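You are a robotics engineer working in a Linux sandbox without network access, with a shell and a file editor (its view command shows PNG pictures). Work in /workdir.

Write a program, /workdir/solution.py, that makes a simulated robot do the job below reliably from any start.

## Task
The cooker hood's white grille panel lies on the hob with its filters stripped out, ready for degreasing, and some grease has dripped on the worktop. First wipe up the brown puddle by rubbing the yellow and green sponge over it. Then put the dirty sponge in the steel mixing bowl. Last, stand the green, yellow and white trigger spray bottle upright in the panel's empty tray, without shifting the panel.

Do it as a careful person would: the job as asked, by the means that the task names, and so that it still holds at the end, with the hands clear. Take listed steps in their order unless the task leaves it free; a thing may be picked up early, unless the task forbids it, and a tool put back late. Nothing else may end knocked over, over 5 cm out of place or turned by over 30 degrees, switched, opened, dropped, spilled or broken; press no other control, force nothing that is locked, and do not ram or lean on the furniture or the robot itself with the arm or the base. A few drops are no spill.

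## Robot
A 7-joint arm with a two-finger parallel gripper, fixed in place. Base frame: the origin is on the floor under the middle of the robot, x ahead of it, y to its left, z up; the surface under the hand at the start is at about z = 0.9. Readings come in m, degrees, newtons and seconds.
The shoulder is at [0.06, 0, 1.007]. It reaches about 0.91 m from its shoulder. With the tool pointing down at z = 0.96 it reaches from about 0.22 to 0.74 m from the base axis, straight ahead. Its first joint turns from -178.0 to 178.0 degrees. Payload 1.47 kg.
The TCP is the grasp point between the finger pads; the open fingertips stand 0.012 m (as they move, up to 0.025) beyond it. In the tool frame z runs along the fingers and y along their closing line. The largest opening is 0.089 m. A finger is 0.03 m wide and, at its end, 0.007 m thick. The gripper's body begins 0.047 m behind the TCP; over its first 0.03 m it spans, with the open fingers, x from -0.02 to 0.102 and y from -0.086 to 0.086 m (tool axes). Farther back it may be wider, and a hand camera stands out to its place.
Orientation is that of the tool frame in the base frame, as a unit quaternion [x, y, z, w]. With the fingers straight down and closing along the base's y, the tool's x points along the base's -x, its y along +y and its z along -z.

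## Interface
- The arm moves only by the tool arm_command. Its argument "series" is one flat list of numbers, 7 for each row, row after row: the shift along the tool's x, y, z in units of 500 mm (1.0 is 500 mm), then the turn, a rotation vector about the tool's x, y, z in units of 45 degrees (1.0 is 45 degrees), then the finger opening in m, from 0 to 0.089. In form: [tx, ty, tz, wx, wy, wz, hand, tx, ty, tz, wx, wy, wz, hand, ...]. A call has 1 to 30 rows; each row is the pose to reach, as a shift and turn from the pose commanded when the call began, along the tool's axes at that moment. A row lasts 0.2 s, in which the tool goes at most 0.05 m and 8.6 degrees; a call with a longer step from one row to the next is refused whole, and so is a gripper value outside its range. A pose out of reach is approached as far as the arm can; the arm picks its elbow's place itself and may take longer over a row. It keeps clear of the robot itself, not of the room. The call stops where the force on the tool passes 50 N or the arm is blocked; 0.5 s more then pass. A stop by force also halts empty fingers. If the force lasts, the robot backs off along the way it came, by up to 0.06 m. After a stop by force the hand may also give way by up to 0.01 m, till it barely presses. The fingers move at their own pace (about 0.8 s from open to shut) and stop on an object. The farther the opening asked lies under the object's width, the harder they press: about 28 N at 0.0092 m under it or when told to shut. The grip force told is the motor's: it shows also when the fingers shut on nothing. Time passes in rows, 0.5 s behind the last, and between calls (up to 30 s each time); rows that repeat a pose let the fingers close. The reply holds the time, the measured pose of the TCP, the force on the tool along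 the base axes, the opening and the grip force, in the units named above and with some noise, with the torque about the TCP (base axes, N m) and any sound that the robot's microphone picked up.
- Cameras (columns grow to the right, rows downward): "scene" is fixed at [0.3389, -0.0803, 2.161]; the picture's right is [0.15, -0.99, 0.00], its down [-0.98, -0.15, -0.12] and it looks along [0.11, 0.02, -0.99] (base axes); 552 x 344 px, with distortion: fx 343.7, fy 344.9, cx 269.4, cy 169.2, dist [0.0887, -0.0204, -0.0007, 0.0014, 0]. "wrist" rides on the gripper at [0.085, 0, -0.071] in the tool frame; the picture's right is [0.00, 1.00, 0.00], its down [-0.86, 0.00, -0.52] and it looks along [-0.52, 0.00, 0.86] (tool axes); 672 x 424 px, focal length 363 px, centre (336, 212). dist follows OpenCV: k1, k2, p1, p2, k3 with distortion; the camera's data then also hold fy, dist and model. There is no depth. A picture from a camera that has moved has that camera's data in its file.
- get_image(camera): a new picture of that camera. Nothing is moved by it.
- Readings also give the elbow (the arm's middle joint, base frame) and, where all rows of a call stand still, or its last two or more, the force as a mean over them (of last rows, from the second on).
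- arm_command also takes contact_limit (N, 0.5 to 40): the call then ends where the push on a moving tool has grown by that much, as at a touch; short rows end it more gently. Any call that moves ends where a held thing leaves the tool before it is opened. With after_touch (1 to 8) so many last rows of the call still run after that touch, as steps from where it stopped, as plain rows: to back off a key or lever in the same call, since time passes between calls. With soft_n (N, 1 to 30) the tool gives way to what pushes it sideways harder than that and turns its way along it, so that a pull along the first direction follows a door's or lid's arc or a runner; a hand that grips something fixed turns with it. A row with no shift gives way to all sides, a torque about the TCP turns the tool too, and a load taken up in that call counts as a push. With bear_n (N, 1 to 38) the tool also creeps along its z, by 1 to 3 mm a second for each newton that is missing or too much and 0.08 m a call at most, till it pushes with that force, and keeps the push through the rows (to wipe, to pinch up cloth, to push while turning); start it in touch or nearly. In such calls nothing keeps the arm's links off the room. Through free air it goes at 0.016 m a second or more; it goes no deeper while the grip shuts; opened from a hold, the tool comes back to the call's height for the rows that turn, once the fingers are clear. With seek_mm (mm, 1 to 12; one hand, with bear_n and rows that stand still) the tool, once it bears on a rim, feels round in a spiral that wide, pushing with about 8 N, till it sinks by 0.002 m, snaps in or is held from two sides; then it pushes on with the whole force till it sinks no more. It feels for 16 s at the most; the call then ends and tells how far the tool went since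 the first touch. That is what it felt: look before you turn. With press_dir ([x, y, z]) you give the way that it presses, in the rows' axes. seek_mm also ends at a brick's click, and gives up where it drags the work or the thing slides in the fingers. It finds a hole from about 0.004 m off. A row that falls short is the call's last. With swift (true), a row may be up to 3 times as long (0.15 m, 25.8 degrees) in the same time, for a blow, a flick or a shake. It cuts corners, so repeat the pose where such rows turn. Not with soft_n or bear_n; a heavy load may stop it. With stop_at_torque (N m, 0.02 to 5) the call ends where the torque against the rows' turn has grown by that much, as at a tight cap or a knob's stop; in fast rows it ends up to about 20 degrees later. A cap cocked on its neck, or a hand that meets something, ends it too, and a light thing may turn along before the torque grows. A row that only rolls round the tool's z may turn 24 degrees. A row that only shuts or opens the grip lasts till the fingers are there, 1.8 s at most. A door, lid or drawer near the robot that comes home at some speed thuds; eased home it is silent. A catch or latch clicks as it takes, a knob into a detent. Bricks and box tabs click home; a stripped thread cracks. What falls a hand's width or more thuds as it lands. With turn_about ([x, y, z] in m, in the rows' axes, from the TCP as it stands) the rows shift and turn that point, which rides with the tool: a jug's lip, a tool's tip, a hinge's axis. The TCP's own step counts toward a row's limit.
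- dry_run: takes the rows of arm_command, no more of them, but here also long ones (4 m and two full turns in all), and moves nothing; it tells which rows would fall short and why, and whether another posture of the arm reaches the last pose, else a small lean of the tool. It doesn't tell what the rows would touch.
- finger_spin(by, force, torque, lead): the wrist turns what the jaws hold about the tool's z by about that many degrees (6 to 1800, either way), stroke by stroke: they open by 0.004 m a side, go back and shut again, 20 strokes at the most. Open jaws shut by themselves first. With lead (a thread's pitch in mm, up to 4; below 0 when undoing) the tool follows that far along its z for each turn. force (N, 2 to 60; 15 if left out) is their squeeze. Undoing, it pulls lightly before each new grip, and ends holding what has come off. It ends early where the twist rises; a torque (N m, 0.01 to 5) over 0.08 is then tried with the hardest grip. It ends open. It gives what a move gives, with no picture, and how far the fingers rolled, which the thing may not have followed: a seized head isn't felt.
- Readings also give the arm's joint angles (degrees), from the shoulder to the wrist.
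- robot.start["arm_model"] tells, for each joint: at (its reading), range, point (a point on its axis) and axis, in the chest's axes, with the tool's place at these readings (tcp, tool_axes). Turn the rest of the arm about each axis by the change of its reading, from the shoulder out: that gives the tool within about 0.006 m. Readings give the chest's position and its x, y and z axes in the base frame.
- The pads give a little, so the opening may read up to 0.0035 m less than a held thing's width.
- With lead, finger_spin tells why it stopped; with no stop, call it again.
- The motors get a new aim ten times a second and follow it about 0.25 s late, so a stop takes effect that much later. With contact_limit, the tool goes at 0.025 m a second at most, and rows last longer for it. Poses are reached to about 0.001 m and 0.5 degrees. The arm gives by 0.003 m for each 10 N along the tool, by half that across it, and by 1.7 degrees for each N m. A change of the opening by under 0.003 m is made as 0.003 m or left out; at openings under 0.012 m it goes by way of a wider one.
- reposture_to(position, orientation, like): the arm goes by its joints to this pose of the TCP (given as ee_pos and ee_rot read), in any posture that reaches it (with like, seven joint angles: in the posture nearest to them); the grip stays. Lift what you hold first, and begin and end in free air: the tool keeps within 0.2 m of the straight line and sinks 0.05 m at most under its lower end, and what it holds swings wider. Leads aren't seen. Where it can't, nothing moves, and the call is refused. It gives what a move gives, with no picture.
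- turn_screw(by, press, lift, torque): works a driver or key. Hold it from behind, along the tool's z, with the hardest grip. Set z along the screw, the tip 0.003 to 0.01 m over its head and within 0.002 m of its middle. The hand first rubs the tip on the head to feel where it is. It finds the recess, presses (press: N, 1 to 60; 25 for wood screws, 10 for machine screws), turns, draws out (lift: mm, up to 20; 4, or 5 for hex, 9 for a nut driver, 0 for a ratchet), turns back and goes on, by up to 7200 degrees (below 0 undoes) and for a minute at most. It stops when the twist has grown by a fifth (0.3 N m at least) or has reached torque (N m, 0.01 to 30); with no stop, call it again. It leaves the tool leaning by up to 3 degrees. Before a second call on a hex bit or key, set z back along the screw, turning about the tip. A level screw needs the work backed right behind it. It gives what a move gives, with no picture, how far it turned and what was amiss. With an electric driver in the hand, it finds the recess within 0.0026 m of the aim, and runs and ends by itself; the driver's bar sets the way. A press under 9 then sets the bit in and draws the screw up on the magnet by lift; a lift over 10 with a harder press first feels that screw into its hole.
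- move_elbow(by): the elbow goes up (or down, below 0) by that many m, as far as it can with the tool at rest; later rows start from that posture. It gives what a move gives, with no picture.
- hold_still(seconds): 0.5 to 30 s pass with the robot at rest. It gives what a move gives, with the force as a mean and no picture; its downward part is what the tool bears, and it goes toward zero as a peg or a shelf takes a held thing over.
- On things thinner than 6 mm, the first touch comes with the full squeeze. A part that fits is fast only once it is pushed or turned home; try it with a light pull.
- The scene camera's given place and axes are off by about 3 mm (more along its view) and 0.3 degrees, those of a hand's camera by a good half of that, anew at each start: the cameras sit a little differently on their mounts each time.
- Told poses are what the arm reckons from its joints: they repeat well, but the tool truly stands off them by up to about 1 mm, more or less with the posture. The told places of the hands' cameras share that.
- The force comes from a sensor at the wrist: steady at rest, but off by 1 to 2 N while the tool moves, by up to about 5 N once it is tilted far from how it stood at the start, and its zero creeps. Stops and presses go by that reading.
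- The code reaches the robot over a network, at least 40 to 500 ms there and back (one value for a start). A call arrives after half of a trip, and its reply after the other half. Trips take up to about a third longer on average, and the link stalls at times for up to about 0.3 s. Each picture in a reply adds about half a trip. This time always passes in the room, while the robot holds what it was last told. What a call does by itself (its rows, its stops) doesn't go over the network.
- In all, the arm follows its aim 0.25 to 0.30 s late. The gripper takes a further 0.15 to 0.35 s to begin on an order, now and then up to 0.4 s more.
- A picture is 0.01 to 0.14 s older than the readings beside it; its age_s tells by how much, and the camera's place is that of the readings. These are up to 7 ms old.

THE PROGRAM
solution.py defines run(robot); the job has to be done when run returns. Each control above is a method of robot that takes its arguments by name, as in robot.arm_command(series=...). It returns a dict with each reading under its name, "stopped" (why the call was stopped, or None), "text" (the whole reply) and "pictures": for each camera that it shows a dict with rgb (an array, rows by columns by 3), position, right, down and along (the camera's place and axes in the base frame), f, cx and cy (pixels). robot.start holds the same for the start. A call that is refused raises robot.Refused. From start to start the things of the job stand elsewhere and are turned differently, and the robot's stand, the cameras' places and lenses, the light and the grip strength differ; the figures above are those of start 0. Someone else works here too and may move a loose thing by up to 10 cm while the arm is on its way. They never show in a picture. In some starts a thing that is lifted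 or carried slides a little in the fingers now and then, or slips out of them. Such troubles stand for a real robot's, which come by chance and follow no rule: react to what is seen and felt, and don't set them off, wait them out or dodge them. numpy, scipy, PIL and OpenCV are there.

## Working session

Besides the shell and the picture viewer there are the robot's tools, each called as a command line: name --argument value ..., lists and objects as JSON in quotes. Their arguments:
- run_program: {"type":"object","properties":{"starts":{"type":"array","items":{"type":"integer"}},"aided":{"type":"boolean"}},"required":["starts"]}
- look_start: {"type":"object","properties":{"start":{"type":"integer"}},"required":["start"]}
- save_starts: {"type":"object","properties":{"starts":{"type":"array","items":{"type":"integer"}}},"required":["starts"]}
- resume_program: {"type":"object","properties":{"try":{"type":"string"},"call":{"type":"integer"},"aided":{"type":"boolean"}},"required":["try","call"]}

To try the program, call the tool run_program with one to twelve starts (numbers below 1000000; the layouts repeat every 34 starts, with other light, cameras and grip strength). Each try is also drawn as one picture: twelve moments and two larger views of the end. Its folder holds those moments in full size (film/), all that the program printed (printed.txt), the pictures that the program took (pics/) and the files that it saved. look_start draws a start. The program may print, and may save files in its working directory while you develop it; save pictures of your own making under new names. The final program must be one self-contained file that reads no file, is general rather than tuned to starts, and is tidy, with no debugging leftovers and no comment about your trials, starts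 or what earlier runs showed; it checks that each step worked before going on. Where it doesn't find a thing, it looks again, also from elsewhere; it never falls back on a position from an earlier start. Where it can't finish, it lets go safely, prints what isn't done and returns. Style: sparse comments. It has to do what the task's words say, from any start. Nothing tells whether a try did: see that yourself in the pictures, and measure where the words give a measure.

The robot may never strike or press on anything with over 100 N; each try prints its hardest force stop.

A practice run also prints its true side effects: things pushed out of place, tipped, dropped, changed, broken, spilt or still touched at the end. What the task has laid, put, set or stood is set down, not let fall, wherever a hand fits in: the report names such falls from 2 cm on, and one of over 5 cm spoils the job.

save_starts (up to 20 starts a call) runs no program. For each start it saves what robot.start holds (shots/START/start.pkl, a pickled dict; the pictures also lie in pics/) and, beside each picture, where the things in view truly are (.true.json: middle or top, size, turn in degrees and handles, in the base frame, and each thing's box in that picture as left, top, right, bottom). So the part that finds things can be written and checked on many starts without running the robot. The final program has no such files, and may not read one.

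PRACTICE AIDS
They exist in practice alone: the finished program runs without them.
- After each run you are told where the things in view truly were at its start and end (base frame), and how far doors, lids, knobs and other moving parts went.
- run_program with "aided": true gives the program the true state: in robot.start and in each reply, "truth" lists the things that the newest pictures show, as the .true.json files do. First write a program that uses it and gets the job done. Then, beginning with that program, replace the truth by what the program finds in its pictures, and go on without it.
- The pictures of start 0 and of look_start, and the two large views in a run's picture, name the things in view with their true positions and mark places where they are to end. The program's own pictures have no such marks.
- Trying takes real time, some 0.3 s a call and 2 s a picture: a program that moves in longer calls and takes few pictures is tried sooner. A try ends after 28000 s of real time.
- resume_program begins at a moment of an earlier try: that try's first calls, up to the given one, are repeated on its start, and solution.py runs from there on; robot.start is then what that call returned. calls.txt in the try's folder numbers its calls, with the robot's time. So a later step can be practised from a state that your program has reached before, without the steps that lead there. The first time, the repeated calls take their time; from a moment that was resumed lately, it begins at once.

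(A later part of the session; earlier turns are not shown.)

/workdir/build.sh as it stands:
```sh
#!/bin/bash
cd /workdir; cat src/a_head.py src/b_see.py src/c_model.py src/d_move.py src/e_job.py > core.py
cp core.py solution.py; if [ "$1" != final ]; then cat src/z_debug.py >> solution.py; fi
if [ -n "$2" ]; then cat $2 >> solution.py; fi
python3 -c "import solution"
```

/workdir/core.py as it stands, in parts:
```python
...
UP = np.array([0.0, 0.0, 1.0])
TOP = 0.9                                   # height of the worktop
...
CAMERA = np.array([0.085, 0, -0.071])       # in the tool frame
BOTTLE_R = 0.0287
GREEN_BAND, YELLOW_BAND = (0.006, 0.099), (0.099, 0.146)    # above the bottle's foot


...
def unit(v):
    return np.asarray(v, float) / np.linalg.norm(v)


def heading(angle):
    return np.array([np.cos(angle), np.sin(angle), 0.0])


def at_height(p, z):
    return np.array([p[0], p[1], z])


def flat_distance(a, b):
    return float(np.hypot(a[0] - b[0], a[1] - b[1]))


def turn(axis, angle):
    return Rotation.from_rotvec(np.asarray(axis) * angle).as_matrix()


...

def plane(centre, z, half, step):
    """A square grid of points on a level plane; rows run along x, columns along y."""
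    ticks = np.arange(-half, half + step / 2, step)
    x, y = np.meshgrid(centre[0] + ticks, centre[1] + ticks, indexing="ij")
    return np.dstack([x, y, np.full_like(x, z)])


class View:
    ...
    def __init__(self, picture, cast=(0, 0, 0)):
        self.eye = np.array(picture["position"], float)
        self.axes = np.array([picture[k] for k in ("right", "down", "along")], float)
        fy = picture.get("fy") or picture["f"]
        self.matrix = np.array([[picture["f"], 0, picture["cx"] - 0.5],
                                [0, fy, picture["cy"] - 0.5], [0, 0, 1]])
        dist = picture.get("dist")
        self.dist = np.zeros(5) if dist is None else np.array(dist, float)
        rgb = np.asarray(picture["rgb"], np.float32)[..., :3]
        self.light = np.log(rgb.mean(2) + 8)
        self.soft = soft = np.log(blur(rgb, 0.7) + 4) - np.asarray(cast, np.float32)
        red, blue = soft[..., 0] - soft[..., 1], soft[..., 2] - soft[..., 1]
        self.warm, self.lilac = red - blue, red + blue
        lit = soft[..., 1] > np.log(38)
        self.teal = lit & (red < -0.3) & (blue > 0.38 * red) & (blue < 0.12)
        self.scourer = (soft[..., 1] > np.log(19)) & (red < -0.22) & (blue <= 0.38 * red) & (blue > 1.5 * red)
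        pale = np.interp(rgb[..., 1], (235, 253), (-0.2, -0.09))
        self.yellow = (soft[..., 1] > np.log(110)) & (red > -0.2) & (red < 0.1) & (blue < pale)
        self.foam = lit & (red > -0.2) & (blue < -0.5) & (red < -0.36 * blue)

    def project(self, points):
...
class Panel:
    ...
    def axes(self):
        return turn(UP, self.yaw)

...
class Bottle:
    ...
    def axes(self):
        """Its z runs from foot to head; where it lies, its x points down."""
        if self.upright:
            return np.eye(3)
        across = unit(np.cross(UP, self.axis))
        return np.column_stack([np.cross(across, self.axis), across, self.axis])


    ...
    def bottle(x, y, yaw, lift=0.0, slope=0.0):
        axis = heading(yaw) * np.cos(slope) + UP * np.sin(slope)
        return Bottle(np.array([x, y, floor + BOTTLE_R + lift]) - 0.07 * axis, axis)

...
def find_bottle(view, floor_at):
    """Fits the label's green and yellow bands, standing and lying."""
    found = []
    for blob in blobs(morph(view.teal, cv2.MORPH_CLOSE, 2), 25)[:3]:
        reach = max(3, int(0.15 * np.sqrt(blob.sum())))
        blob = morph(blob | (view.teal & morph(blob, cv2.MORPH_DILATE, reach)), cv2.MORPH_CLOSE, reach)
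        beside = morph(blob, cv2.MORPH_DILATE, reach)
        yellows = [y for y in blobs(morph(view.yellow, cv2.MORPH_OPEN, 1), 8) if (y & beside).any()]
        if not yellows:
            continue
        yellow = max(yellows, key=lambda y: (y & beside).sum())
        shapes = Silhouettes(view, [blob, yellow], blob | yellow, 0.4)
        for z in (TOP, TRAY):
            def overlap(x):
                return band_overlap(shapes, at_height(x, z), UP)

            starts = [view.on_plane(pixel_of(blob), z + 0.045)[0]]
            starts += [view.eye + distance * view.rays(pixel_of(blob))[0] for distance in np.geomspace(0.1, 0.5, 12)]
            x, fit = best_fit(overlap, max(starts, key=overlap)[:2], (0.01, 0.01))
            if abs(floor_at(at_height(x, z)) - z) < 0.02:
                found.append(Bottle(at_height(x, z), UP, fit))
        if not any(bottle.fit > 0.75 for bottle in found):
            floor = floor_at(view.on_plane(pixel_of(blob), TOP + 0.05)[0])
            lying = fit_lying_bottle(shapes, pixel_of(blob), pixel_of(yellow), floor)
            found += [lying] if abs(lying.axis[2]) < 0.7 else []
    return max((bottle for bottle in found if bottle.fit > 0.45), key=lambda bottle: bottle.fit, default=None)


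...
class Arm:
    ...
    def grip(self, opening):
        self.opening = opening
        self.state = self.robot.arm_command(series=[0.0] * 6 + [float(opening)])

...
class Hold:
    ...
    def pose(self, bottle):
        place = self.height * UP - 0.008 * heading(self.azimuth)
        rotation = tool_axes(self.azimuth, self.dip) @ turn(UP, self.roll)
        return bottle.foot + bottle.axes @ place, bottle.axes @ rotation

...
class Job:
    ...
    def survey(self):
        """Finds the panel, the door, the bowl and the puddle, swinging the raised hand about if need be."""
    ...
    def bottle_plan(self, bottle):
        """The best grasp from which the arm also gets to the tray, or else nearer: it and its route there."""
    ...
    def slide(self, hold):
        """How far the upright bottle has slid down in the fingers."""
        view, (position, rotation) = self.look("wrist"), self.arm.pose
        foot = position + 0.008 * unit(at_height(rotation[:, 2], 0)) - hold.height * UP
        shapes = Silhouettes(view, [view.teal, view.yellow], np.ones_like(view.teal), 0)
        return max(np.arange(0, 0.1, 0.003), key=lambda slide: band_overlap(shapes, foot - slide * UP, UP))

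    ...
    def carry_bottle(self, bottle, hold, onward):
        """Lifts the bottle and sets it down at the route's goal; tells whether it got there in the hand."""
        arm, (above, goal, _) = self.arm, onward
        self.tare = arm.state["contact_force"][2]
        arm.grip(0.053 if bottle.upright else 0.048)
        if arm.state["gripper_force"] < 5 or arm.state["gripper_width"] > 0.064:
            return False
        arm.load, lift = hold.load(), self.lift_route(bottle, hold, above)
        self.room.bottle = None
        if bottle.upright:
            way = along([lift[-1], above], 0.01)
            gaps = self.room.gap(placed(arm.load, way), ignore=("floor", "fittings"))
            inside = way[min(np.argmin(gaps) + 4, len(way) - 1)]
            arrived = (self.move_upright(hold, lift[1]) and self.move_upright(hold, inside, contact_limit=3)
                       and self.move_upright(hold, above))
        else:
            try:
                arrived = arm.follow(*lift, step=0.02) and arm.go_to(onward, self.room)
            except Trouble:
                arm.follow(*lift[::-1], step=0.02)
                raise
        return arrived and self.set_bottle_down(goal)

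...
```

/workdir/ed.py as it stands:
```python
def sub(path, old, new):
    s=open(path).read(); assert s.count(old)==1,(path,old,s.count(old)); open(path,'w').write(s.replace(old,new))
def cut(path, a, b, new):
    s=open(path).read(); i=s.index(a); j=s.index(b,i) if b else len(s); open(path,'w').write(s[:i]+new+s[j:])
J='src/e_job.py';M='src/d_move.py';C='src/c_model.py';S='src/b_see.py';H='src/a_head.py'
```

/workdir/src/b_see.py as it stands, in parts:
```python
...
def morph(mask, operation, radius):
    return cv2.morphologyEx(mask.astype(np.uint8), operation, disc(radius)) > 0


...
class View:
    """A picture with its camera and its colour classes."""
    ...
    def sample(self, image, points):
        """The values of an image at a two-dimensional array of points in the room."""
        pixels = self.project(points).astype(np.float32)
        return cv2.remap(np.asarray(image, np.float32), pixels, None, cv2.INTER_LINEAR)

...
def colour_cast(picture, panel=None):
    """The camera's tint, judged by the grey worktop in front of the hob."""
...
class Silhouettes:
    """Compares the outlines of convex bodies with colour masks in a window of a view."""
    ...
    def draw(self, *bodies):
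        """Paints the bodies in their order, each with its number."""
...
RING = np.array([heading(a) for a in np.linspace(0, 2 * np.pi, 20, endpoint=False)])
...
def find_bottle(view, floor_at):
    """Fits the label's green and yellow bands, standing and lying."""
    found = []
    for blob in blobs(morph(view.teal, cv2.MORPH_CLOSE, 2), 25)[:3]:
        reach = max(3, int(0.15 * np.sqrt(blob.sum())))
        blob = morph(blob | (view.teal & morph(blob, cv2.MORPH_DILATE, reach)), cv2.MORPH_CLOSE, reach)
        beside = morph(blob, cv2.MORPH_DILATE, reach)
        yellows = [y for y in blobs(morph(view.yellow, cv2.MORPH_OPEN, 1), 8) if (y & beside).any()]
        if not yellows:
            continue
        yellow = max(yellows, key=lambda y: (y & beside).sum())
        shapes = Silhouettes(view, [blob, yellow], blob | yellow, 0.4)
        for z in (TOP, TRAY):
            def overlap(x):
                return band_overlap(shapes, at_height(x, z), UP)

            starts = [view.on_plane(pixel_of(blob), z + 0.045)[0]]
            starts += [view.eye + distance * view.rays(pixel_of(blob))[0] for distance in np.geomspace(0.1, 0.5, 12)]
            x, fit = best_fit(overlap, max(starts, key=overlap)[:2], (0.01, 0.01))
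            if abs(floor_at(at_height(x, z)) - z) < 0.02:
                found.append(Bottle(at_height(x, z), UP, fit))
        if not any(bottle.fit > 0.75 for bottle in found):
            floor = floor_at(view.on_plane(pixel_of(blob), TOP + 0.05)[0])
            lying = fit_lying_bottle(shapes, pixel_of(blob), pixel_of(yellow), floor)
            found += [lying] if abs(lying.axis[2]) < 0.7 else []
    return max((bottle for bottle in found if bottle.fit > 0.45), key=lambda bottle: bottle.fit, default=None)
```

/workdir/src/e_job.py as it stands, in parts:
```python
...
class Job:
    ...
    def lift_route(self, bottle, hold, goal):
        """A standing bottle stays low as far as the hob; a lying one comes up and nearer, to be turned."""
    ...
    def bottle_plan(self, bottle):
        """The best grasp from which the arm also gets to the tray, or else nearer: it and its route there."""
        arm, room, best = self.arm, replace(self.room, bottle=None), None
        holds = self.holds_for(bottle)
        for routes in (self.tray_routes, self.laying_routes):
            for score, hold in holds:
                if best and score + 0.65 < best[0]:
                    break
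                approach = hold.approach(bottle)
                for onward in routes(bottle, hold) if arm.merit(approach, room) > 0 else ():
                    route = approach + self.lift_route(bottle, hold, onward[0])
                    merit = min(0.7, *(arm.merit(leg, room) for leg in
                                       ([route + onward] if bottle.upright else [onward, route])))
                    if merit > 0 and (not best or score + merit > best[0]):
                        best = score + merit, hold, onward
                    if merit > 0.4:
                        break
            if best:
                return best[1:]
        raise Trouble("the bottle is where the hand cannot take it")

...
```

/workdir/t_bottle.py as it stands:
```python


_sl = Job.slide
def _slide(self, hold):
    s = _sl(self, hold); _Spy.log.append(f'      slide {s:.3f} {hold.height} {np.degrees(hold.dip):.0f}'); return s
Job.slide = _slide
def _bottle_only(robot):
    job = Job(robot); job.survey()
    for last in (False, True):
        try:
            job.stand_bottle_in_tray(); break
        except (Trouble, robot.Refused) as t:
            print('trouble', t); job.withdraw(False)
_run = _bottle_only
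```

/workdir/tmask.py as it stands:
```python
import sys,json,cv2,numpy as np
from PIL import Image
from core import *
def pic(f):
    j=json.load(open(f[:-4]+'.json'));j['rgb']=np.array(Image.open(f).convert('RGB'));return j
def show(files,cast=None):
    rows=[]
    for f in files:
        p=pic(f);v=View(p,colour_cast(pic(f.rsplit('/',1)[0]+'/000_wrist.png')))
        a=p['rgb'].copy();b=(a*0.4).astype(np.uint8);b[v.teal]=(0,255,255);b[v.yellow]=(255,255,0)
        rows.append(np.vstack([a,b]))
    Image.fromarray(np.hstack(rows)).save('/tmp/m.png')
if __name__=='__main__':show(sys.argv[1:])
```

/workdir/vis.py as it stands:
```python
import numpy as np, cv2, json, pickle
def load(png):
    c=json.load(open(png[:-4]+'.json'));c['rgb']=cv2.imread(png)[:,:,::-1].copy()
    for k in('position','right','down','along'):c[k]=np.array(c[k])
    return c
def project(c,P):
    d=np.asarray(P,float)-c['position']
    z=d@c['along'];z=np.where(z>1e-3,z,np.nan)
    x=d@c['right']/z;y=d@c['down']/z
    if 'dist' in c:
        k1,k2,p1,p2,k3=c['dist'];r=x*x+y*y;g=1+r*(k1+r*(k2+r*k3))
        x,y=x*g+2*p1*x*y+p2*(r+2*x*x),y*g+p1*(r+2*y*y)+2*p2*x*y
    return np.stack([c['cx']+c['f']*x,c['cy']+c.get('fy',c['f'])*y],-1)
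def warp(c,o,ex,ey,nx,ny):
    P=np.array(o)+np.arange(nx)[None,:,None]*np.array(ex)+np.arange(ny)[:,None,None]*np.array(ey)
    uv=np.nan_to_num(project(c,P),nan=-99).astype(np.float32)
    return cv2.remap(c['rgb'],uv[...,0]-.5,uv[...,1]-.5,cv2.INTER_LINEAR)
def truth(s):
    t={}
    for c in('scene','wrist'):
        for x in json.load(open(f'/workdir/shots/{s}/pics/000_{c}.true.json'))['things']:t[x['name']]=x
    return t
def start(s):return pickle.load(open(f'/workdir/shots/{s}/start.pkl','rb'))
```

View /tmp/m.png

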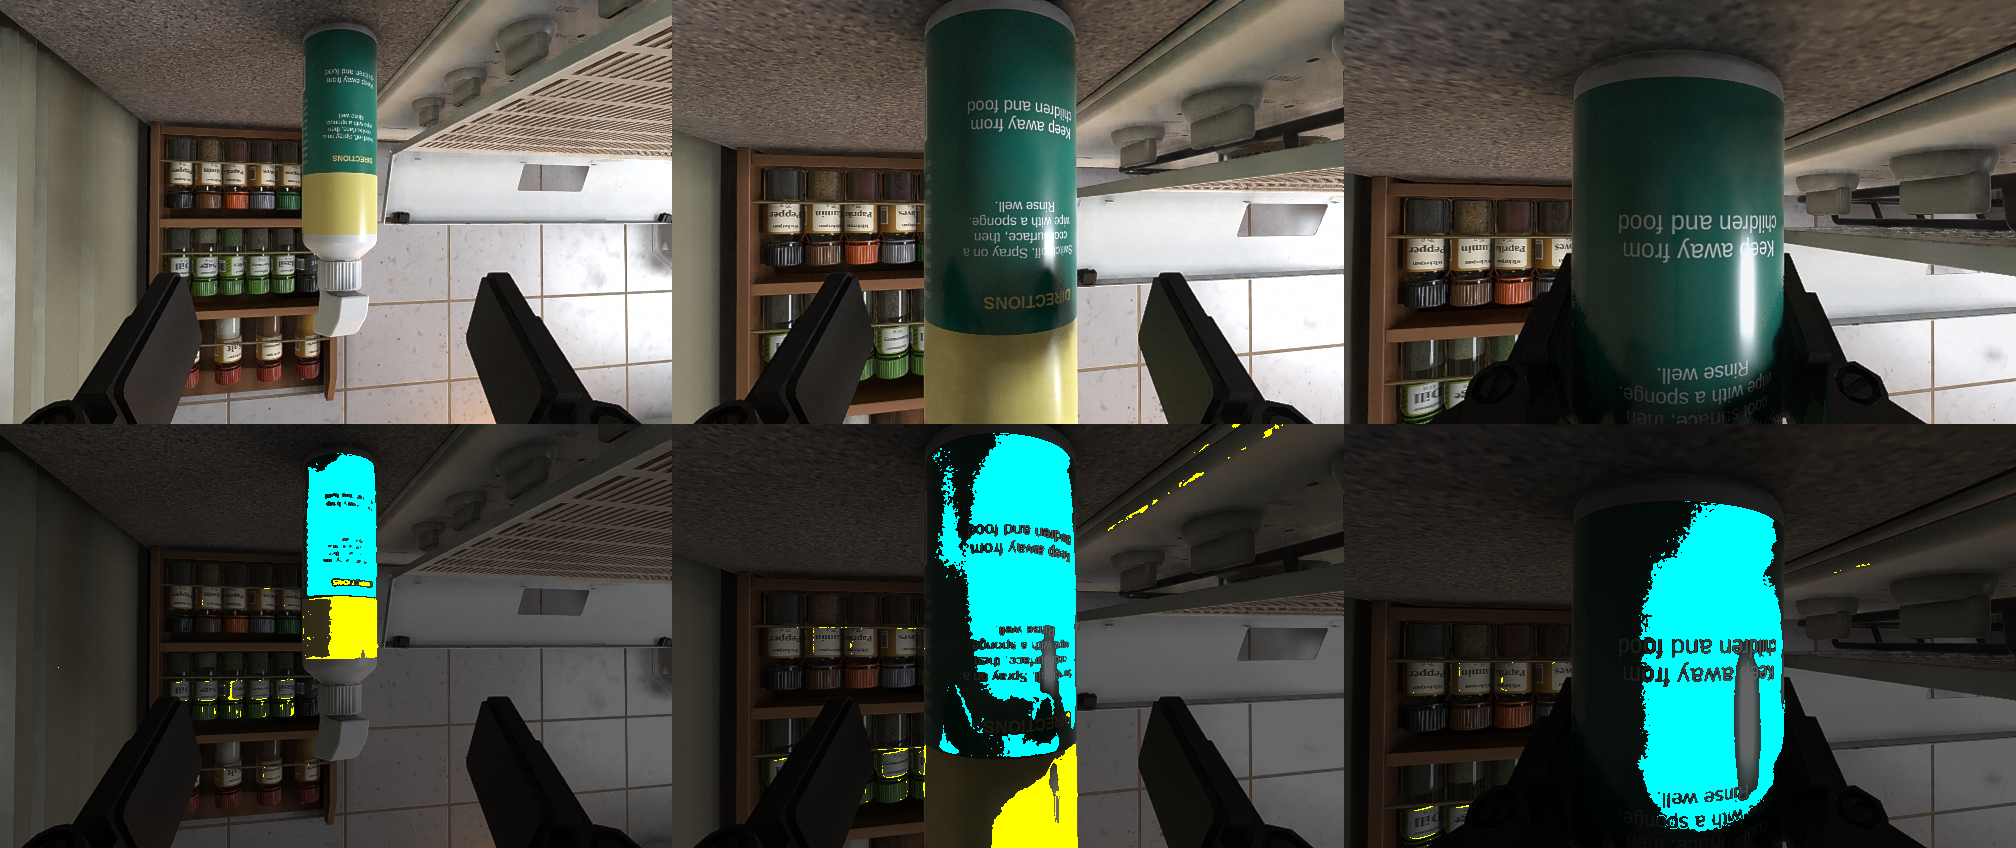

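```bash
cd /workdir && cat tsee.py; cat > tstat.py <<'E'
import glob,numpy as np
from tmask import *
T={'017_start10':(0.673,-0.545,61),'017_start8':(0.602,-0.423,139),'017_start30':(0.755,-0.385,170)}
for r,(x,y,a) in T.items():
    foot=np.array([x,y,TOP])+.0095*heading(np.radians(a))
    fs=sorted(glob.glob(f'runs/{r}/pics/*wrist.png'))[1:5]
    for f in fs:
        p=pic(f);v=View(p,colour_cast(pic(f'runs/{r}/pics/000_wrist.png')))
        sh=Silhouettes(v,[v.teal,v.yellow],np.ones_like(v.teal),0)
        for name,hs in(('g',(.015,.09)),('y',(.11,.138))):
            m=sh.draw((1,np.vstack([foot+RING*.025+UP*h for h in hs])))>0
            if m.sum()<50:continue
            s=v.soft[m];G=np.exp(s[:,1])-4;red=s[:,0]-s[:,1];blue=s[:,2]-s[:,1]
            q=lambda a:np.round(np.percentile(a,(2,15,50,85,98)),2).tolist()
            print(r[4:],f[-13:-10],name,'G',np.round(q(G)),'red',q(red),'blue',q(blue))
E
python3 - < tstat.py
```

```text
import sys,time
exec(open('src/a_head.py').read()+open('src/b_see.py').read())
from vis import truth,start
cam=sys.argv[1];what=sys.argv[2].split(',')
rng=range(100) if len(sys.argv)<4 else [int(x) for x in sys.argv[3:]]
DBG=[]
E={k:[] for k in what};tm={k:0 for k in what}
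for s in rng:
    T=truth(s);pic=start(s)['pictures'][cam];t=T['grille panel tray']
    P=Panel(np.array(t['top']),np.radians(t['yaw']+90))
    v=View(pic,colour_cast(pic,P));v0=View(pic,colour_cast(pic))
    bowl=np.array(T['steel mixing bowl']['centre'])
    for k in what:
        t0=time.time();e=None
        if k=='panel':
            p=find_panel(v0)
            if p:e=list(P.local(p.centre)[:2]*1000)+[np.degrees(p.yaw-P.yaw)*10]
        if k=='wall':
            w=find_wall(v,P)
            if w:e=[(w+.627)*1000]
        if k=='bowl':
            b=find_bowl(v,P)
            if b is not None:e=list((b-bowl)[:2]*1000)
        if k=='puddle':
            p=find_puddle(v,P,bowl)
            if p is not None:e=list((P.local(p.mean(0))[:2]-[-.335,.1])*1000)+[len(p)*.09-50]
        if k=='sponge':
            p=find_sponge(v,lambda p:TOP);c=np.array(T['sponge']['corners'])
            d=max([c[1]-c[0],c[2]-c[1]],key=np.linalg.norm)
            if p:e=list((p.centre-T['sponge']['centre'])[:2]*1000)+[(np.degrees(p.yaw-np.arctan2(d[1],d[0]))+90)%180-90,(p.size[2]-.031)*1000,p.fit*100-85]
        if k=='bottle':
            p=find_bottle(v,lambda p:TOP);B=T['degreaser spray bottle'];b=np.array(B['centre'])+.0095*heading(np.radians(B['yaw']))
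            if p:e=list((p.foot-b)[:2]*1000)+[100*(1-p.axis[2]),p.fit*100-75]
        tm[k]+=time.time()-t0
        E[k].append((s,e))
np.set_printoptions(precision=1,suppress=True,linewidth=200)
for k,v in E.items():
    a=np.array([e for s,e in v if e is not None])
    print(k,'t %.2f'%(tm[k]/len(v)),'missing',[s for s,e in v if e is None])
    if len(a):
        print('  med',np.median(a,0),'sd',a.std(0))
        print('  bad',[(s,np.round(e).astype(int).tolist()) for s,e in v if e is not None and (np.abs(e-np.median(a,0)).max()>18 or len(rng)<20)][:25])

if DBG:print(np.sort(np.round(np.array(DBG)*100)).astype(int))
start10 005 g G [ 51.  63.  89. 118. 151.] red [-1.26, -1.03, -0.62, 0.04, 0.1] blue [-0.28, -0.18, -0.11, -0.06, -0.03]
start10 005 y G [111. 130. 197. 222. 225.] red [0.02, 0.02, 0.05, 0.12, 0.16] blue [-0.65, -0.6, -0.47, -0.37, -0.35]
start10 007 g G [ 59.  72. 101. 133. 171.] red [-1.22, -1.01, -0.61, 0.04, 0.1] blue [-0.27, -0.18, -0.11, -0.06, -0.03]
start10 007 y G [127. 147. 221. 250. 253.] red [-0.0, 0.01, 0.05, 0.12, 0.15] blue [-0.64, -0.6, -0.47, -0.37, -0.35]
start10 010 g G [ 57.  71.  96. 123. 154.] red [-1.3, -1.15, -0.78, 0.04, 0.1] blue [-0.23, -0.15, -0.11, -0.07, -0.04]
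start10 010 y G [125. 163. 210. 225. 227.] red [0.02, 0.02, 0.04, 0.08, 0.12] blue [-0.62, -0.52, -0.45, -0.37, -0.34]
start10 012 g G [ 53.  71.  97. 129. 165.] red [-1.21, -1.03, -0.7, 0.06, 0.11] blue [-0.19, -0.14, -0.09, -0.04, -0.01]
start10 012 y G [ 79.  94. 125. 181. 241.] red [-1.06, -0.0, 0.06, 0.15, 0.18] blue [-0.67, -0.58, -0.47, -0.16, -0.03]
start8 006 g G [110. 135. 157. 169. 253.] red [-1.47, -1.39, -1.17, -0.65, -0.02] blue [-0.22, -0.12, -0.09, -0.07, -0.02]
start8 006 y G [111. 233. 254. 255. 255.] red [-0.06, -0.01, -0.01, 0.0, 0.07] blue [-0.49, -0.34, -0.24, -0.2, -0.15]
start8 008 g G [115. 142. 165. 177. 253.] red [-1.47, -1.39, -1.16, -0.64, -0.02] blue [-0.21, -0.12, -0.09, -0.07, -0.02]
start8 008 y G [112. 242. 254. 255. 255.] red [-0.06, -0.01, -0.01, -0.0, 0.06] blue [-0.48, -0.33, -0.2, -0.16, -0.13]
start8 010 g G [107. 134. 158. 171. 208.] red [-1.49, -1.37, -1.19, -0.86, -0.3] blue [-0.16, -0.12, -0.08, -0.07, -0.03]
start8 010 y G [ 96. 229. 254. 255. 255.] red [-0.08, -0.01, -0.01, -0.0, 0.08] blue [-0.5, -0.38, -0.23, -0.18, -0.14]
start8 012 g G [107. 131. 151. 164. 208.] red [-1.47, -1.37, -1.15, -0.81, -0.24] blue [-0.13, -0.1, -0.08, -0.06, -0.02]
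start8 012 y G [ 42. 106. 154. 222. 255.] red [-1.29, -0.01, 0.04, 0.11, 0.15] blue [-0.64, -0.53, -0.46, -0.1, -0.01]
start30 005 g G [ 38.  49.  69. 120. 158.] red [-1.23, -1.07, -0.91, -0.52, -0.2] blue [-0.24, -0.22, -0.15, -0.1, -0.05]
start30 005 y G [106. 110. 163. 225. 234.] red [0.02, 0.04, 0.07, 0.11, 0.12] blue [-0.62, -0.6, -0.54, -0.42, -0.31]
start30 007 g G [ 34.  45.  64. 112. 148.] red [-1.26, -1.09, -0.92, -0.53, -0.21] blue [-0.25, -0.22, -0.15, -0.1, -0.05]
start30 007 y G [ 99. 102. 152. 210. 218.] red [0.03, 0.04, 0.07, 0.11, 0.12] blue [-0.62, -0.61, -0.55, -0.42, -0.31]
start30 009 g G [ 29.  41.  62. 112. 148.] red [-1.24, -1.07, -0.88, -0.52, -0.2] blue [-0.25, -0.23, -0.14, -0.1, -0.04]
start30 009 y G [ 98. 104. 156. 216. 226.] red [0.03, 0.04, 0.07, 0.11, 0.12] blue [-0.62, -0.6, -0.55, -0.43, -0.33]
start30 012 g G [ 32.  39.  62. 126. 194.] red [-1.17, -0.96, -0.64, -0.33, -0.11] blue [-0.25, -0.21, -0.13, -0.07, -0.01]
start30 012 y G [ 29.  36.  85. 170. 235.] red [-1.66, -0.57, 0.06, 0.12, 0.13] blue [-0.64, -0.55, -0.5, -0.22, -0.13]
```

```bash
cd /workdir && python3 - runs/017_start10/pics/{005,012}_wrist.png runs/017_start8/pics/012_wrist.png < tmask.py
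```

```text
(no output)
```

View /tmp/m.png

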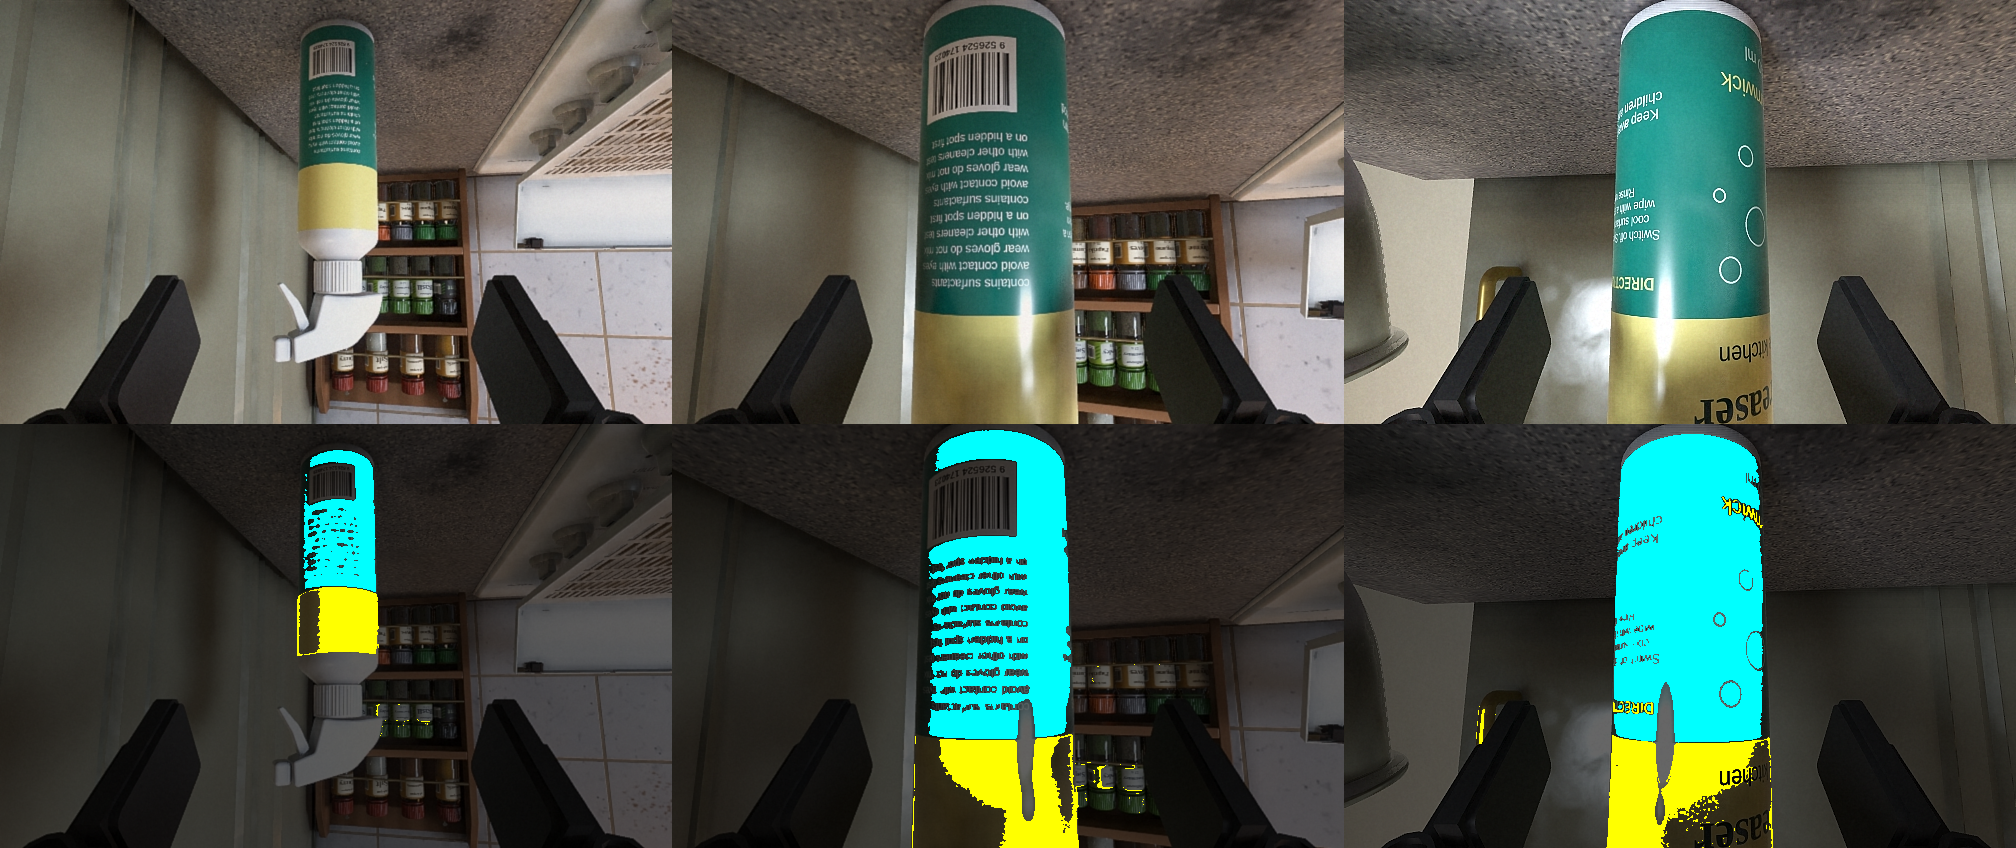

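```bash
cd /workdir && python3 - <<'E'
from ed import *
sub(S,'''        self.teal = lit & (red < -0.3) & (blue > 0.38 * red) & (blue < 0.12)
''','''        self.teal = (red < -np.maximum(0.3, 11 / np.exp(soft[..., 1]))) & (blue > 0.38 * red) & (blue < 0.12)
''')
sub(S,'''        pale = np.interp(rgb[..., 1], (235, 253), (-0.2, -0.09))
        self.yellow = (soft[..., 1] > np.log(110)) & (red > -0.2) & (red < 0.1) & (blue < pale)
''','''        pale = np.interp(rgb[..., 1], (30, 45, 90, 130, 235, 253), (-9, -0.45, -0.38, -0.2, -0.2, -0.09))
        self.yellow = (red > -0.2) & (red < np.clip(-0.36 * blue, 0.1, 0.22)) & (blue < pale)
''')
sub(S,'''        shapes = Silhouettes(view, [blob, yellow], blob | yellow, 0.4)
''','''        yellow = filled(yellow)
        shapes = Silhouettes(view, [filled(blob), yellow], blob | yellow, 0.4)
''')
sub(S,'''def plane(centre''','''def filled(mask):
    outlines, _ = cv2.findContours(mask.astype(np.uint8), cv2.RETR_EXTERNAL, cv2.CHAIN_APPROX_SIMPLE)
    return cv2.fillPoly(np.zeros(mask.shape, np.uint8), outlines, 1) > 0


def plane(centre''')
E
./build.sh; cat > tfit.py <<'E'
import glob,sys,numpy as np
from tmask import *
import core
T={'017_start10':(0.673,-0.545,61,6),'017_start8':(0.602,-0.423,139,6),'017_start30':(0.755,-0.385,170,6)}
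ims=[]
for r,(x,y,a,n) in T.items():
    foot=np.array([x,y,TOP])+.0095*heading(np.radians(a))
    fs=sorted(glob.glob(f'runs/{r}/pics/*wrist.png'))[1:n]
    for f in fs:
        p=pic(f);v=View(p,colour_cast(pic(f'runs/{r}/pics/000_wrist.png')))
        b=find_bottle(v,lambda p:TOP);d=unit(at_height(foot-v.eye,0))
        print(r[4:],f[-13:-10],'dist %.2f'%flat_distance(foot,v.eye),b and (np.round([(b.foot-foot)@d*1000,(b.foot-foot)@np.cross(UP,d)*1000]),round(b.fit,2),b.upright))
        if f in(fs[0],fs[3]):
            a_=p['rgb'].copy();m=(a_*.5).astype(np.uint8);m[v.teal]=(0,160,160);m[v.yellow]=(160,160,0)
            for h in(0,.006,.099,.146,.16):
                cv2.polylines(m,[np.round(v.project(foot+RING*BOTTLE_R+UP*h)*8).astype(np.int32)],True,(255,0,0),1,cv2.LINE_AA,3)
            ims.append(m[:,170:500])
Image.fromarray(np.hstack(ims)).save('/tmp/m.png')
E
python3 - < tfit.py
```

```text
start10 005 dist 0.27 (array([29.,  1.]), np.float64(0.77), np.True_)
start10 007 dist 0.27 (array([28.,  2.]), np.float64(0.77), np.True_)
start10 010 dist 0.24 (array([24.,  2.]), np.float64(0.78), np.True_)
start10 012 dist 0.14 (array([-1., -1.]), np.float64(0.68), np.True_)
start10 015 dist 0.24 (array([24.,  2.]), np.float64(0.78), np.True_)
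start8 006 dist 0.27 (array([22.,  3.]), np.float64(0.91), np.True_)
start8 008 dist 0.27 (array([22.,  3.]), np.float64(0.9), np.True_)
start8 010 dist 0.25 (array([10.,  2.]), np.float64(0.77), np.True_)
start8 012 dist 0.14 (array([2., 3.]), np.float64(0.74), np.True_)
start8 016 dist 0.25 (array([12.,  2.]), np.float64(0.78), np.True_)
start30 005 dist 0.28 (array([11., -2.]), np.float64(0.77), np.True_)
start30 007 dist 0.28 (array([13.,  0.]), np.float64(0.77), np.True_)
start30 009 dist 0.25 (array([12., -1.]), np.float64(0.76), np.True_)
start30 012 dist 0.14 (array([ 1., -2.]), np.float64(0.74), np.True_)
start30 015 dist 0.25 (array([17., -0.]), np.float64(0.75), np.True_)
```

View /tmp/m.png

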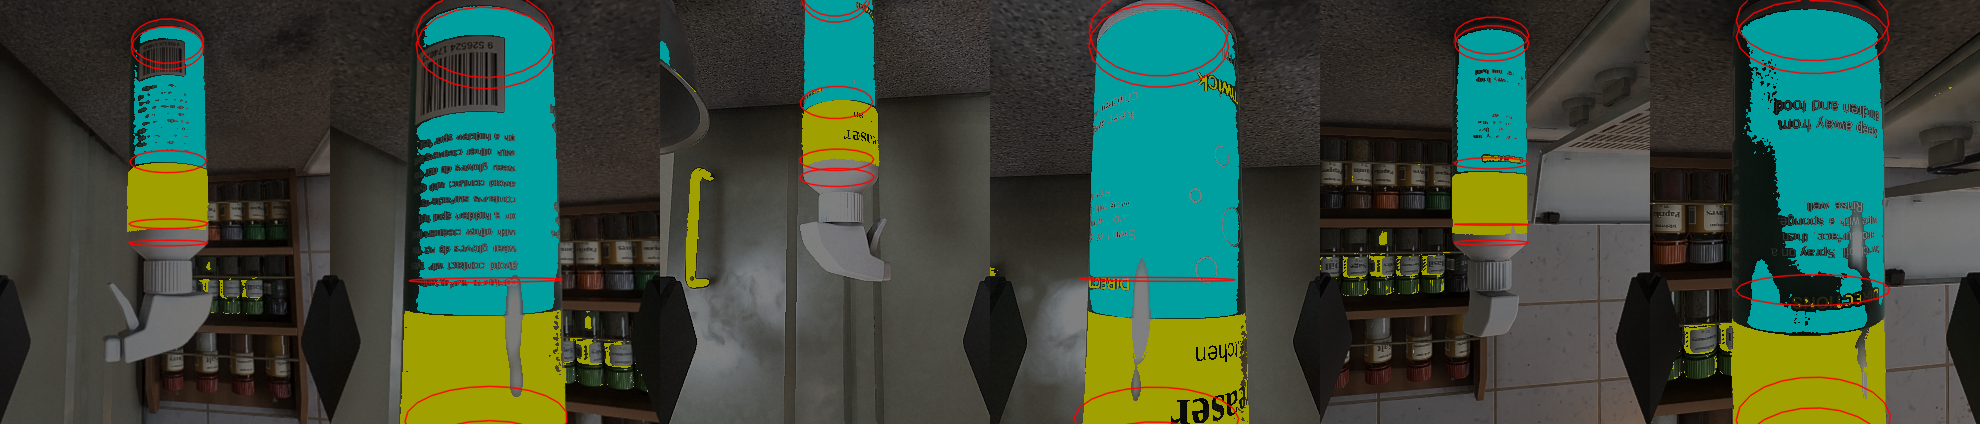

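```bash
cd /workdir && cat > tcal.py <<'E'
import glob,sys,numpy as np
from tmask import *
T={'017_start10':(0.673,-0.545,61,6),'017_start8':(0.602,-0.423,139,6),'017_start30':(0.755,-0.385,170,6)}
for r,(x,y,a,n) in T.items():
    foot=np.array([x,y,TOP])+.0095*heading(np.radians(a))
    for f in sorted(glob.glob(f'runs/{r}/pics/*wrist.png'))[1:n:1]:
        p=pic(f);v=View(p,colour_cast(pic(f'runs/{r}/pics/000_wrist.png')))
        d=unit(at_height(v.eye-foot,0));hs=np.arange(-.01,.18,.0005)
        g=np.array([[foot+BOTTLE_R*(turn(UP,t)@d)+h*UP for t in np.linspace(-.6,.6,13)] for h in hs])
        te=v.sample(v.teal,g).mean(1)>.3;ye=v.sample(v.yellow,g).mean(1)>.6
        row=np.array([[foot+h*UP+np.cross(UP,d)*s for s in np.arange(-.04,.04,.0002)] for h in np.arange(.115,.13,.002)])
        w=np.median((v.sample(v.yellow,row)>.5).sum(1))*.0002
        print(r[4:],f[-13:-10],'eye %.3f'%(v.eye[2]-TOP),np.round([hs[te].min(),hs[te].max(),hs[ye].min(),hs[ye].max(),w],4))
p=pic('runs/017_start30/pics/012_wrist.png');v=View(p,colour_cast(pic(f'runs/017_start30/pics/000_wrist.png')))
for y in (130,290):
  print([ (x,*p['rgb'][y,x].tolist(),round(float(v.soft[y,x,0]-v.soft[y,x,1]),2),round(float(v.soft[y,x,2]-v.soft[y,x,1]),2)) for x in range(250,320,8)])
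E
python3 - < tcal.py
```

```text
start10 005 eye 0.179 [0.006  0.107  0.108  0.1515 0.0604]
start10 007 eye 0.179 [0.006  0.107  0.108  0.152  0.0606]
start10 010 eye 0.178 [0.0065 0.107  0.108  0.152  0.0603]
start10 012 eye 0.095 [0.006  0.1085 0.109  0.139  0.0543]
start10 015 eye 0.179 [0.006  0.107  0.108  0.152  0.0599]
start8 006 eye 0.228 [0.028  0.1095 0.11   0.153  0.0568]
start8 008 eye 0.228 [0.0275 0.11   0.1105 0.153  0.0569]
start8 010 eye 0.178 [0.0075 0.1095 0.1105 0.1535 0.0582]
start8 012 eye 0.096 [0.008  0.1095 0.1105 0.1385 0.0511]
start8 016 eye 0.178 [0.0075 0.1095 0.1105 0.153  0.058 ]
start30 005 eye 0.141 [0.009  0.108  0.1095 0.1525 0.0582]
start30 007 eye 0.141 [0.009  0.108  0.1095 0.152  0.0588]
start30 009 eye 0.142 [0.0095 0.1085 0.1095 0.1525 0.0584]
start30 012 eye 0.072 [0.009  0.107  0.1085 0.135  0.0559]
start30 015 eye 0.142 [0.0095 0.1085 0.1095 0.1525 0.0586]
[(250, 107, 92, 81, 0.14, -0.14), (258, 31, 42, 35, -0.28, -0.18), (266, 21, 39, 31, -0.56, -0.22), (274, 19, 40, 33, -0.64, -0.19), (282, 19, 40, 31, -0.67, -0.22), (290, 14, 34, 26, -0.71, -0.24), (298, 15, 38, 30, -0.76, -0.21), (306, 20, 44, 37, -0.64, -0.15), (314, 20, 52, 45, -0.85, -0.15)]
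[(250, 49, 44, 36, 0.11, -0.22), (258, 41, 51, 41, -0.21, -0.21), (266, 28, 38, 31, -0.28, -0.21), (274, 3, 26, 19, -1.32, -0.28), (282, 1, 29, 22, -1.68, -0.26), (290, 4, 31, 24, -1.49, -0.25), (298, 18, 36, 29, -0.6, -0.21), (306, 25, 40, 31, -0.41, -0.21), (314, 23, 39, 30, -0.45, -0.23)]
```

```bash
cd /workdir && python3 - scene bottle < tsee.py; python3 - wrist bottle < tsee.py | cut -c1-400; python3 - <<'E'
from ed import *
sub(H,"GREEN_BAND, YELLOW_BAND = (0.006, 0.099), (0.099, 0.146)","GREEN_BAND, YELLOW_BAND = (0.007, 0.109), (0.109, 0.153)")
sub(S,'''        self.teal = (red < -np.maximum(0.3, 11 / np.exp(soft[..., 1]))) & (blue > 0.38 * red) & (blue < 0.12)
''','''        self.greenish = (red < -np.maximum(0.2, 7 / np.exp(soft[..., 1]))) & (blue > 0.38 * red - 0.12) & (blue < 0.12)
        self.teal = self.greenish & (soft[..., 1] > np.log(30)) & (red < -0.3) & (blue > 0.38 * red)
''')
sub(S,'''        blob = morph(blob | (view.teal & morph(blob, cv2.MORPH_DILATE, reach)), cv2.MORPH_CLOSE, reach)
''','''        blob = morph(view.greenish & morph(blob, cv2.MORPH_DILATE, 2 * reach), cv2.MORPH_CLOSE, reach)
''')
E
./build.sh; python3 - < tfit.py;  python3 - scene bottle < tsee.py; python3 - wrist bottle < tsee.py | cut -c1-400
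```

```text
bottle t 0.05 missing [5, 15, 24, 33, 66, 78, 86, 90]
  med [ 1.7 -2.6  0.  -2. ] sd [4.8 4.7 0.  6.3]
  bad [(22, [-3, -2, 0, -23])]
bottle t 0.02 missing [1, 2, 4, 7, 9, 12, 13, 14, 15, 16, 18, 19, 23, 25, 26, 28, 29, 31, 35, 36, 38, 39, 42, 43, 44, 45, 46, 47, 48, 49, 50, 51, 52, 54, 55, 57, 59, 63, 64, 65, 66, 67, 68, 69, 70, 71, 72, 73, 75, 77, 78, 80, 81, 82, 84, 85, 86, 87, 89, 91, 92, 93, 96, 97, 98]
  med [11.9 -8.2  0.   9.2] sd [4.7 4.4 0.  8.5]
  bad [(33, [12, -4, 0, -22])]
start10 005 dist 0.27 (array([-3., -0.]), np.float64(0.97), np.True_)
start10 007 dist 0.27 (array([-2., -0.]), np.float64(0.97), np.True_)
start10 010 dist 0.24 (array([-4., -1.]), np.float64(0.98), np.True_)
start10 012 dist 0.14 (array([-2., -1.]), np.float64(0.87), np.True_)
start10 015 dist 0.24 (array([-4., -1.]), np.float64(0.98), np.True_)
start8 006 dist 0.27 (array([2., 3.]), np.float64(0.97), np.True_)
start8 008 dist 0.27 (array([1., 3.]), np.float64(0.97), np.True_)
start8 010 dist 0.25 (array([2., 3.]), np.float64(0.96), np.True_)
start8 012 dist 0.14 (array([0., 3.]), np.float64(0.83), np.True_)
start8 016 dist 0.25 (array([2., 3.]), np.float64(0.96), np.True_)
start30 005 dist 0.28 (array([ 4., -2.]), np.float64(0.97), np.True_)
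start30 007 dist 0.28 (array([ 3., -1.]), np.float64(0.96), np.True_)
start30 009 dist 0.25 (array([ 2., -2.]), np.float64(0.96), np.True_)
start30 012 dist 0.14 (array([ 3., -2.]), np.float64(0.93), np.True_)
start30 015 dist 0.25 (array([ 3., -1.]), np.float64(0.96), np.True_)
bottle t 0.04 missing [15, 24, 33, 66, 86, 90]
  med [-0.3  0.3  0.   1.3] sd [4.9 4.5 0.  4.9]
  bad [(78, [1, 5, 0, -19])]
bottle t 0.02 missing [1, 2, 4, 7, 9, 12, 13, 14, 15, 16, 18, 19, 23, 25, 26, 28, 29, 31, 35, 36, 38, 39, 42, 43, 44, 45, 46, 47, 48, 49, 50, 51, 52, 54, 55, 57, 59, 63, 64, 65, 66, 67, 68, 69, 70, 71, 72, 73, 75, 77, 78, 80, 81, 82, 84, 85, 86, 87, 89, 91, 92, 93, 96, 97, 98]
  med [-0.2  1.3  0.  14.6] sd [3.3 3.1 0.  9.4]
  bad [(8, [3, 2, 0, -9]), (11, [4, -4, 0, -5]), (33, [-6, -1, 0, -18])]
```

```bash
cd /workdir && python3 - <<'E'
from ed import *
sub(H,"BOTTLE_R = 0.0287\n","BOTTLE_R = 0.0287\nSTAND_OFF = 0.011                           # from the TCP to the axis of the held bottle\n")
sub(J,"place = self.height * UP - 0.008 * heading(self.azimuth)","place = self.height * UP - STAND_OFF * heading(self.azimuth)")
sub(J,"foot = position + 0.008 * unit(","foot = position + STAND_OFF * unit(")
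sub(J,"shapes = Silhouettes(view, [view.teal, view.yellow], np.ones_like(view.teal), 0)","shapes = Silhouettes(view, [morph(view.greenish, cv2.MORPH_CLOSE, 8), view.yellow], np.ones_like(view.teal), 0)")
sub(J,"arm.grip(0.053 if bottle.upright else 0.048)","arm.grip(2 * BOTTLE_R - 0.009)")
E
./build.sh; cat > tprof.py <<'E'
import sys,time,numpy as np,cProfile,pstats
from core import *
from vis import start,truth
class Stub:
    Refused=type('Refused',(Exception,),{})
    def __init__(s,n): s.start=start(n)
j=Job(Stub(10));j.survey();b=j.room.bottle
m=Arm.merit;L=[]
def mm(s,route,room):
    r=m(s,route,room);L.append((len(route),round(float(r),2)));return r
Arm.merit=mm
pr=cProfile.Profile();pr.enable();print(j.bottle_plan(b)[0]);pr.disable()
pstats.Stats(pr).sort_stats('cumtime').print_stats(12)
print(len(L),L[:120])
k=j.arm.kinematics
print(np.round((k.points-k.tcp)@k.tool,3),np.round(k.axes@k.tool,2))
E
python3 - < tprof.py | cut -c1-1500 | grep -v '^$'
```

```text
Hold(height=0.07, azimuth=np.float64(-0.18864504916788194), dip=np.float64(0.6981317007977318), roll=np.float64(3.141592653589793), opening=0.089)
         5934683 function calls in 9.136 seconds
   Ordered by: cumulative time
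   List reduced from 179 to 12 due to restriction <12>
   ncalls  tottime  percall  cumtime  percall filename:lineno(function)
        1    0.001    0.001    9.136    9.136 /workdir/core.py:1205(bottle_plan)
       92    0.000    0.000    8.138    0.088 <stdin>:9(mm)
       92    0.001    0.000    8.137    0.088 /workdir/core.py:748(merit)
      160    0.000    0.000    7.679    0.048 /workdir/core.py:1216(<genexpr>)
       92    0.018    0.000    6.746    0.073 /workdir/core.py:737(trace)
     1681    0.996    0.001    6.101    0.004 /workdir/core.py:626(solve)
    15356    2.245    0.000    2.859    0.000 /workdir/core.py:614(forward)
     2633    0.086    0.000    1.676    0.001 /workdir/core.py:512(distances)
     2294    0.024    0.000    1.623    0.001 /workdir/core.py:540(gap)
    42627    0.448    0.000    1.442    0.000 /workdir/core.py:477(box_distance)
       92    0.002    0.000    1.389    0.015 /workdir/core.py:642(postures)
92 [(3, 0.09), (9, 0.0), (9, 0.0), (9, 0.0), (9, 0.0), (9, 0.0), (9, 0.0), (9, 0.0), (9, 0.0), (3, 0.29), (9, 0.0), (9, 0.0), (9, 0.0), (9, 0.0), (9, 0.0), (9, 0.0), (3, 0.14), (9, 0.07), (9, 0.07), (9, 0.07), (9, 0.05), (9, 0.06), (9, 0.06), (9, 0.07), (9, 0.05), (9, 0.0), (9, 0.0), (9, 0.07), (3, 0.0), (3, 0.84), (9, 0.05), (9, 0.09), (9, 0.0), (9, 0.06), (9, 0.0), (3, 0.06), (9, 0.06), (9, 0.06), (9, 0.06), (9, 0.0), (9, 0.03), (9, 0.06), (9, 0.06), (9, 0.0), (9, 0.0), (9, 0.06), (9, 0.06), (3, 0.63), (9, 0.15), (9, 0.24), (9, 0.0), (9, 0.29), (9, 0.15), (9, 0.2), (9, 0.0), (9, 0.26), (9, 0.16), (9, 0.18), (9, 0.0), (3, 0.23), (9, 0.15), (9, 0.23), (9, 0.23), (9, 0.0), (9, 0.15), (9, 0.23), (9, 0.23), (9, 0.02), (9, 0.15), (9, 0.22), (9, 0.22), (3, 0.93), (9, 0.36), (9, 0.4), (9, 0.0), (9, 0.4), (9, 0.39), (9, 0.42), (3, 0.45), (9, 0.35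), (9, 0.42), (3, 0.87), (9, 0.62), (3, 0.09), (9, 0.0), (9, 0.0), (9, 0.0), (9, 0.0), (9, 0.0), (9, 0.0), (9, 0.0), (9, 0.0)]
[[ 0.305  0.142  0.231]
 [ 0.305  0.142  0.231]
 [ 0.24   0.311  0.001]
 [ 0.216  0.27  -0.022]
 [ 0.041  0.065 -0.247]
 [ 0.041  0.065 -0.247]
 [ 0.     0.    -0.15 ]] [[ 0.    0.   -1.  ]
 [-0.93 -0.36 -0.  ]
 [-0.22  0.58 -0.79]
 [-0.86  0.26  0.44]
 [-0.47 -0.74 -0.48]
 [-0.85  0.53  0.  ]
 [-0.   -0.    1.  ]]
```

```bash
cd /workdir && python3 - <<'E'
from ed import *
cut(J,"                for onward in routes(bottle, hold) if","            if best:\n                return best[1:]","""                bound = min(0.7, arm.merit(approach, room))
                for onward in routes(bottle, hold):
                    if bound <= 0 or (best and score + bound < best[0] + 0.1):
                        break
                    route = approach + self.lift_route(bottle, hold, onward[0])
                    merit = min(bound, *(arm.merit(leg, room) for leg in
                                         ([route + onward] if bottle.upright else [onward, route])))
                    if merit > 0 and (not best or score + merit > best[0]):
                        best = score + merit, hold, onward
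                    if merit > 0.4:
                        break
""")
sub(J,"if best and score + 0.65 < best[0]:","if best and score + 0.6 < best[0]:")
E
./build.sh dbg t_bottle.py
```

```text
(no output)
```

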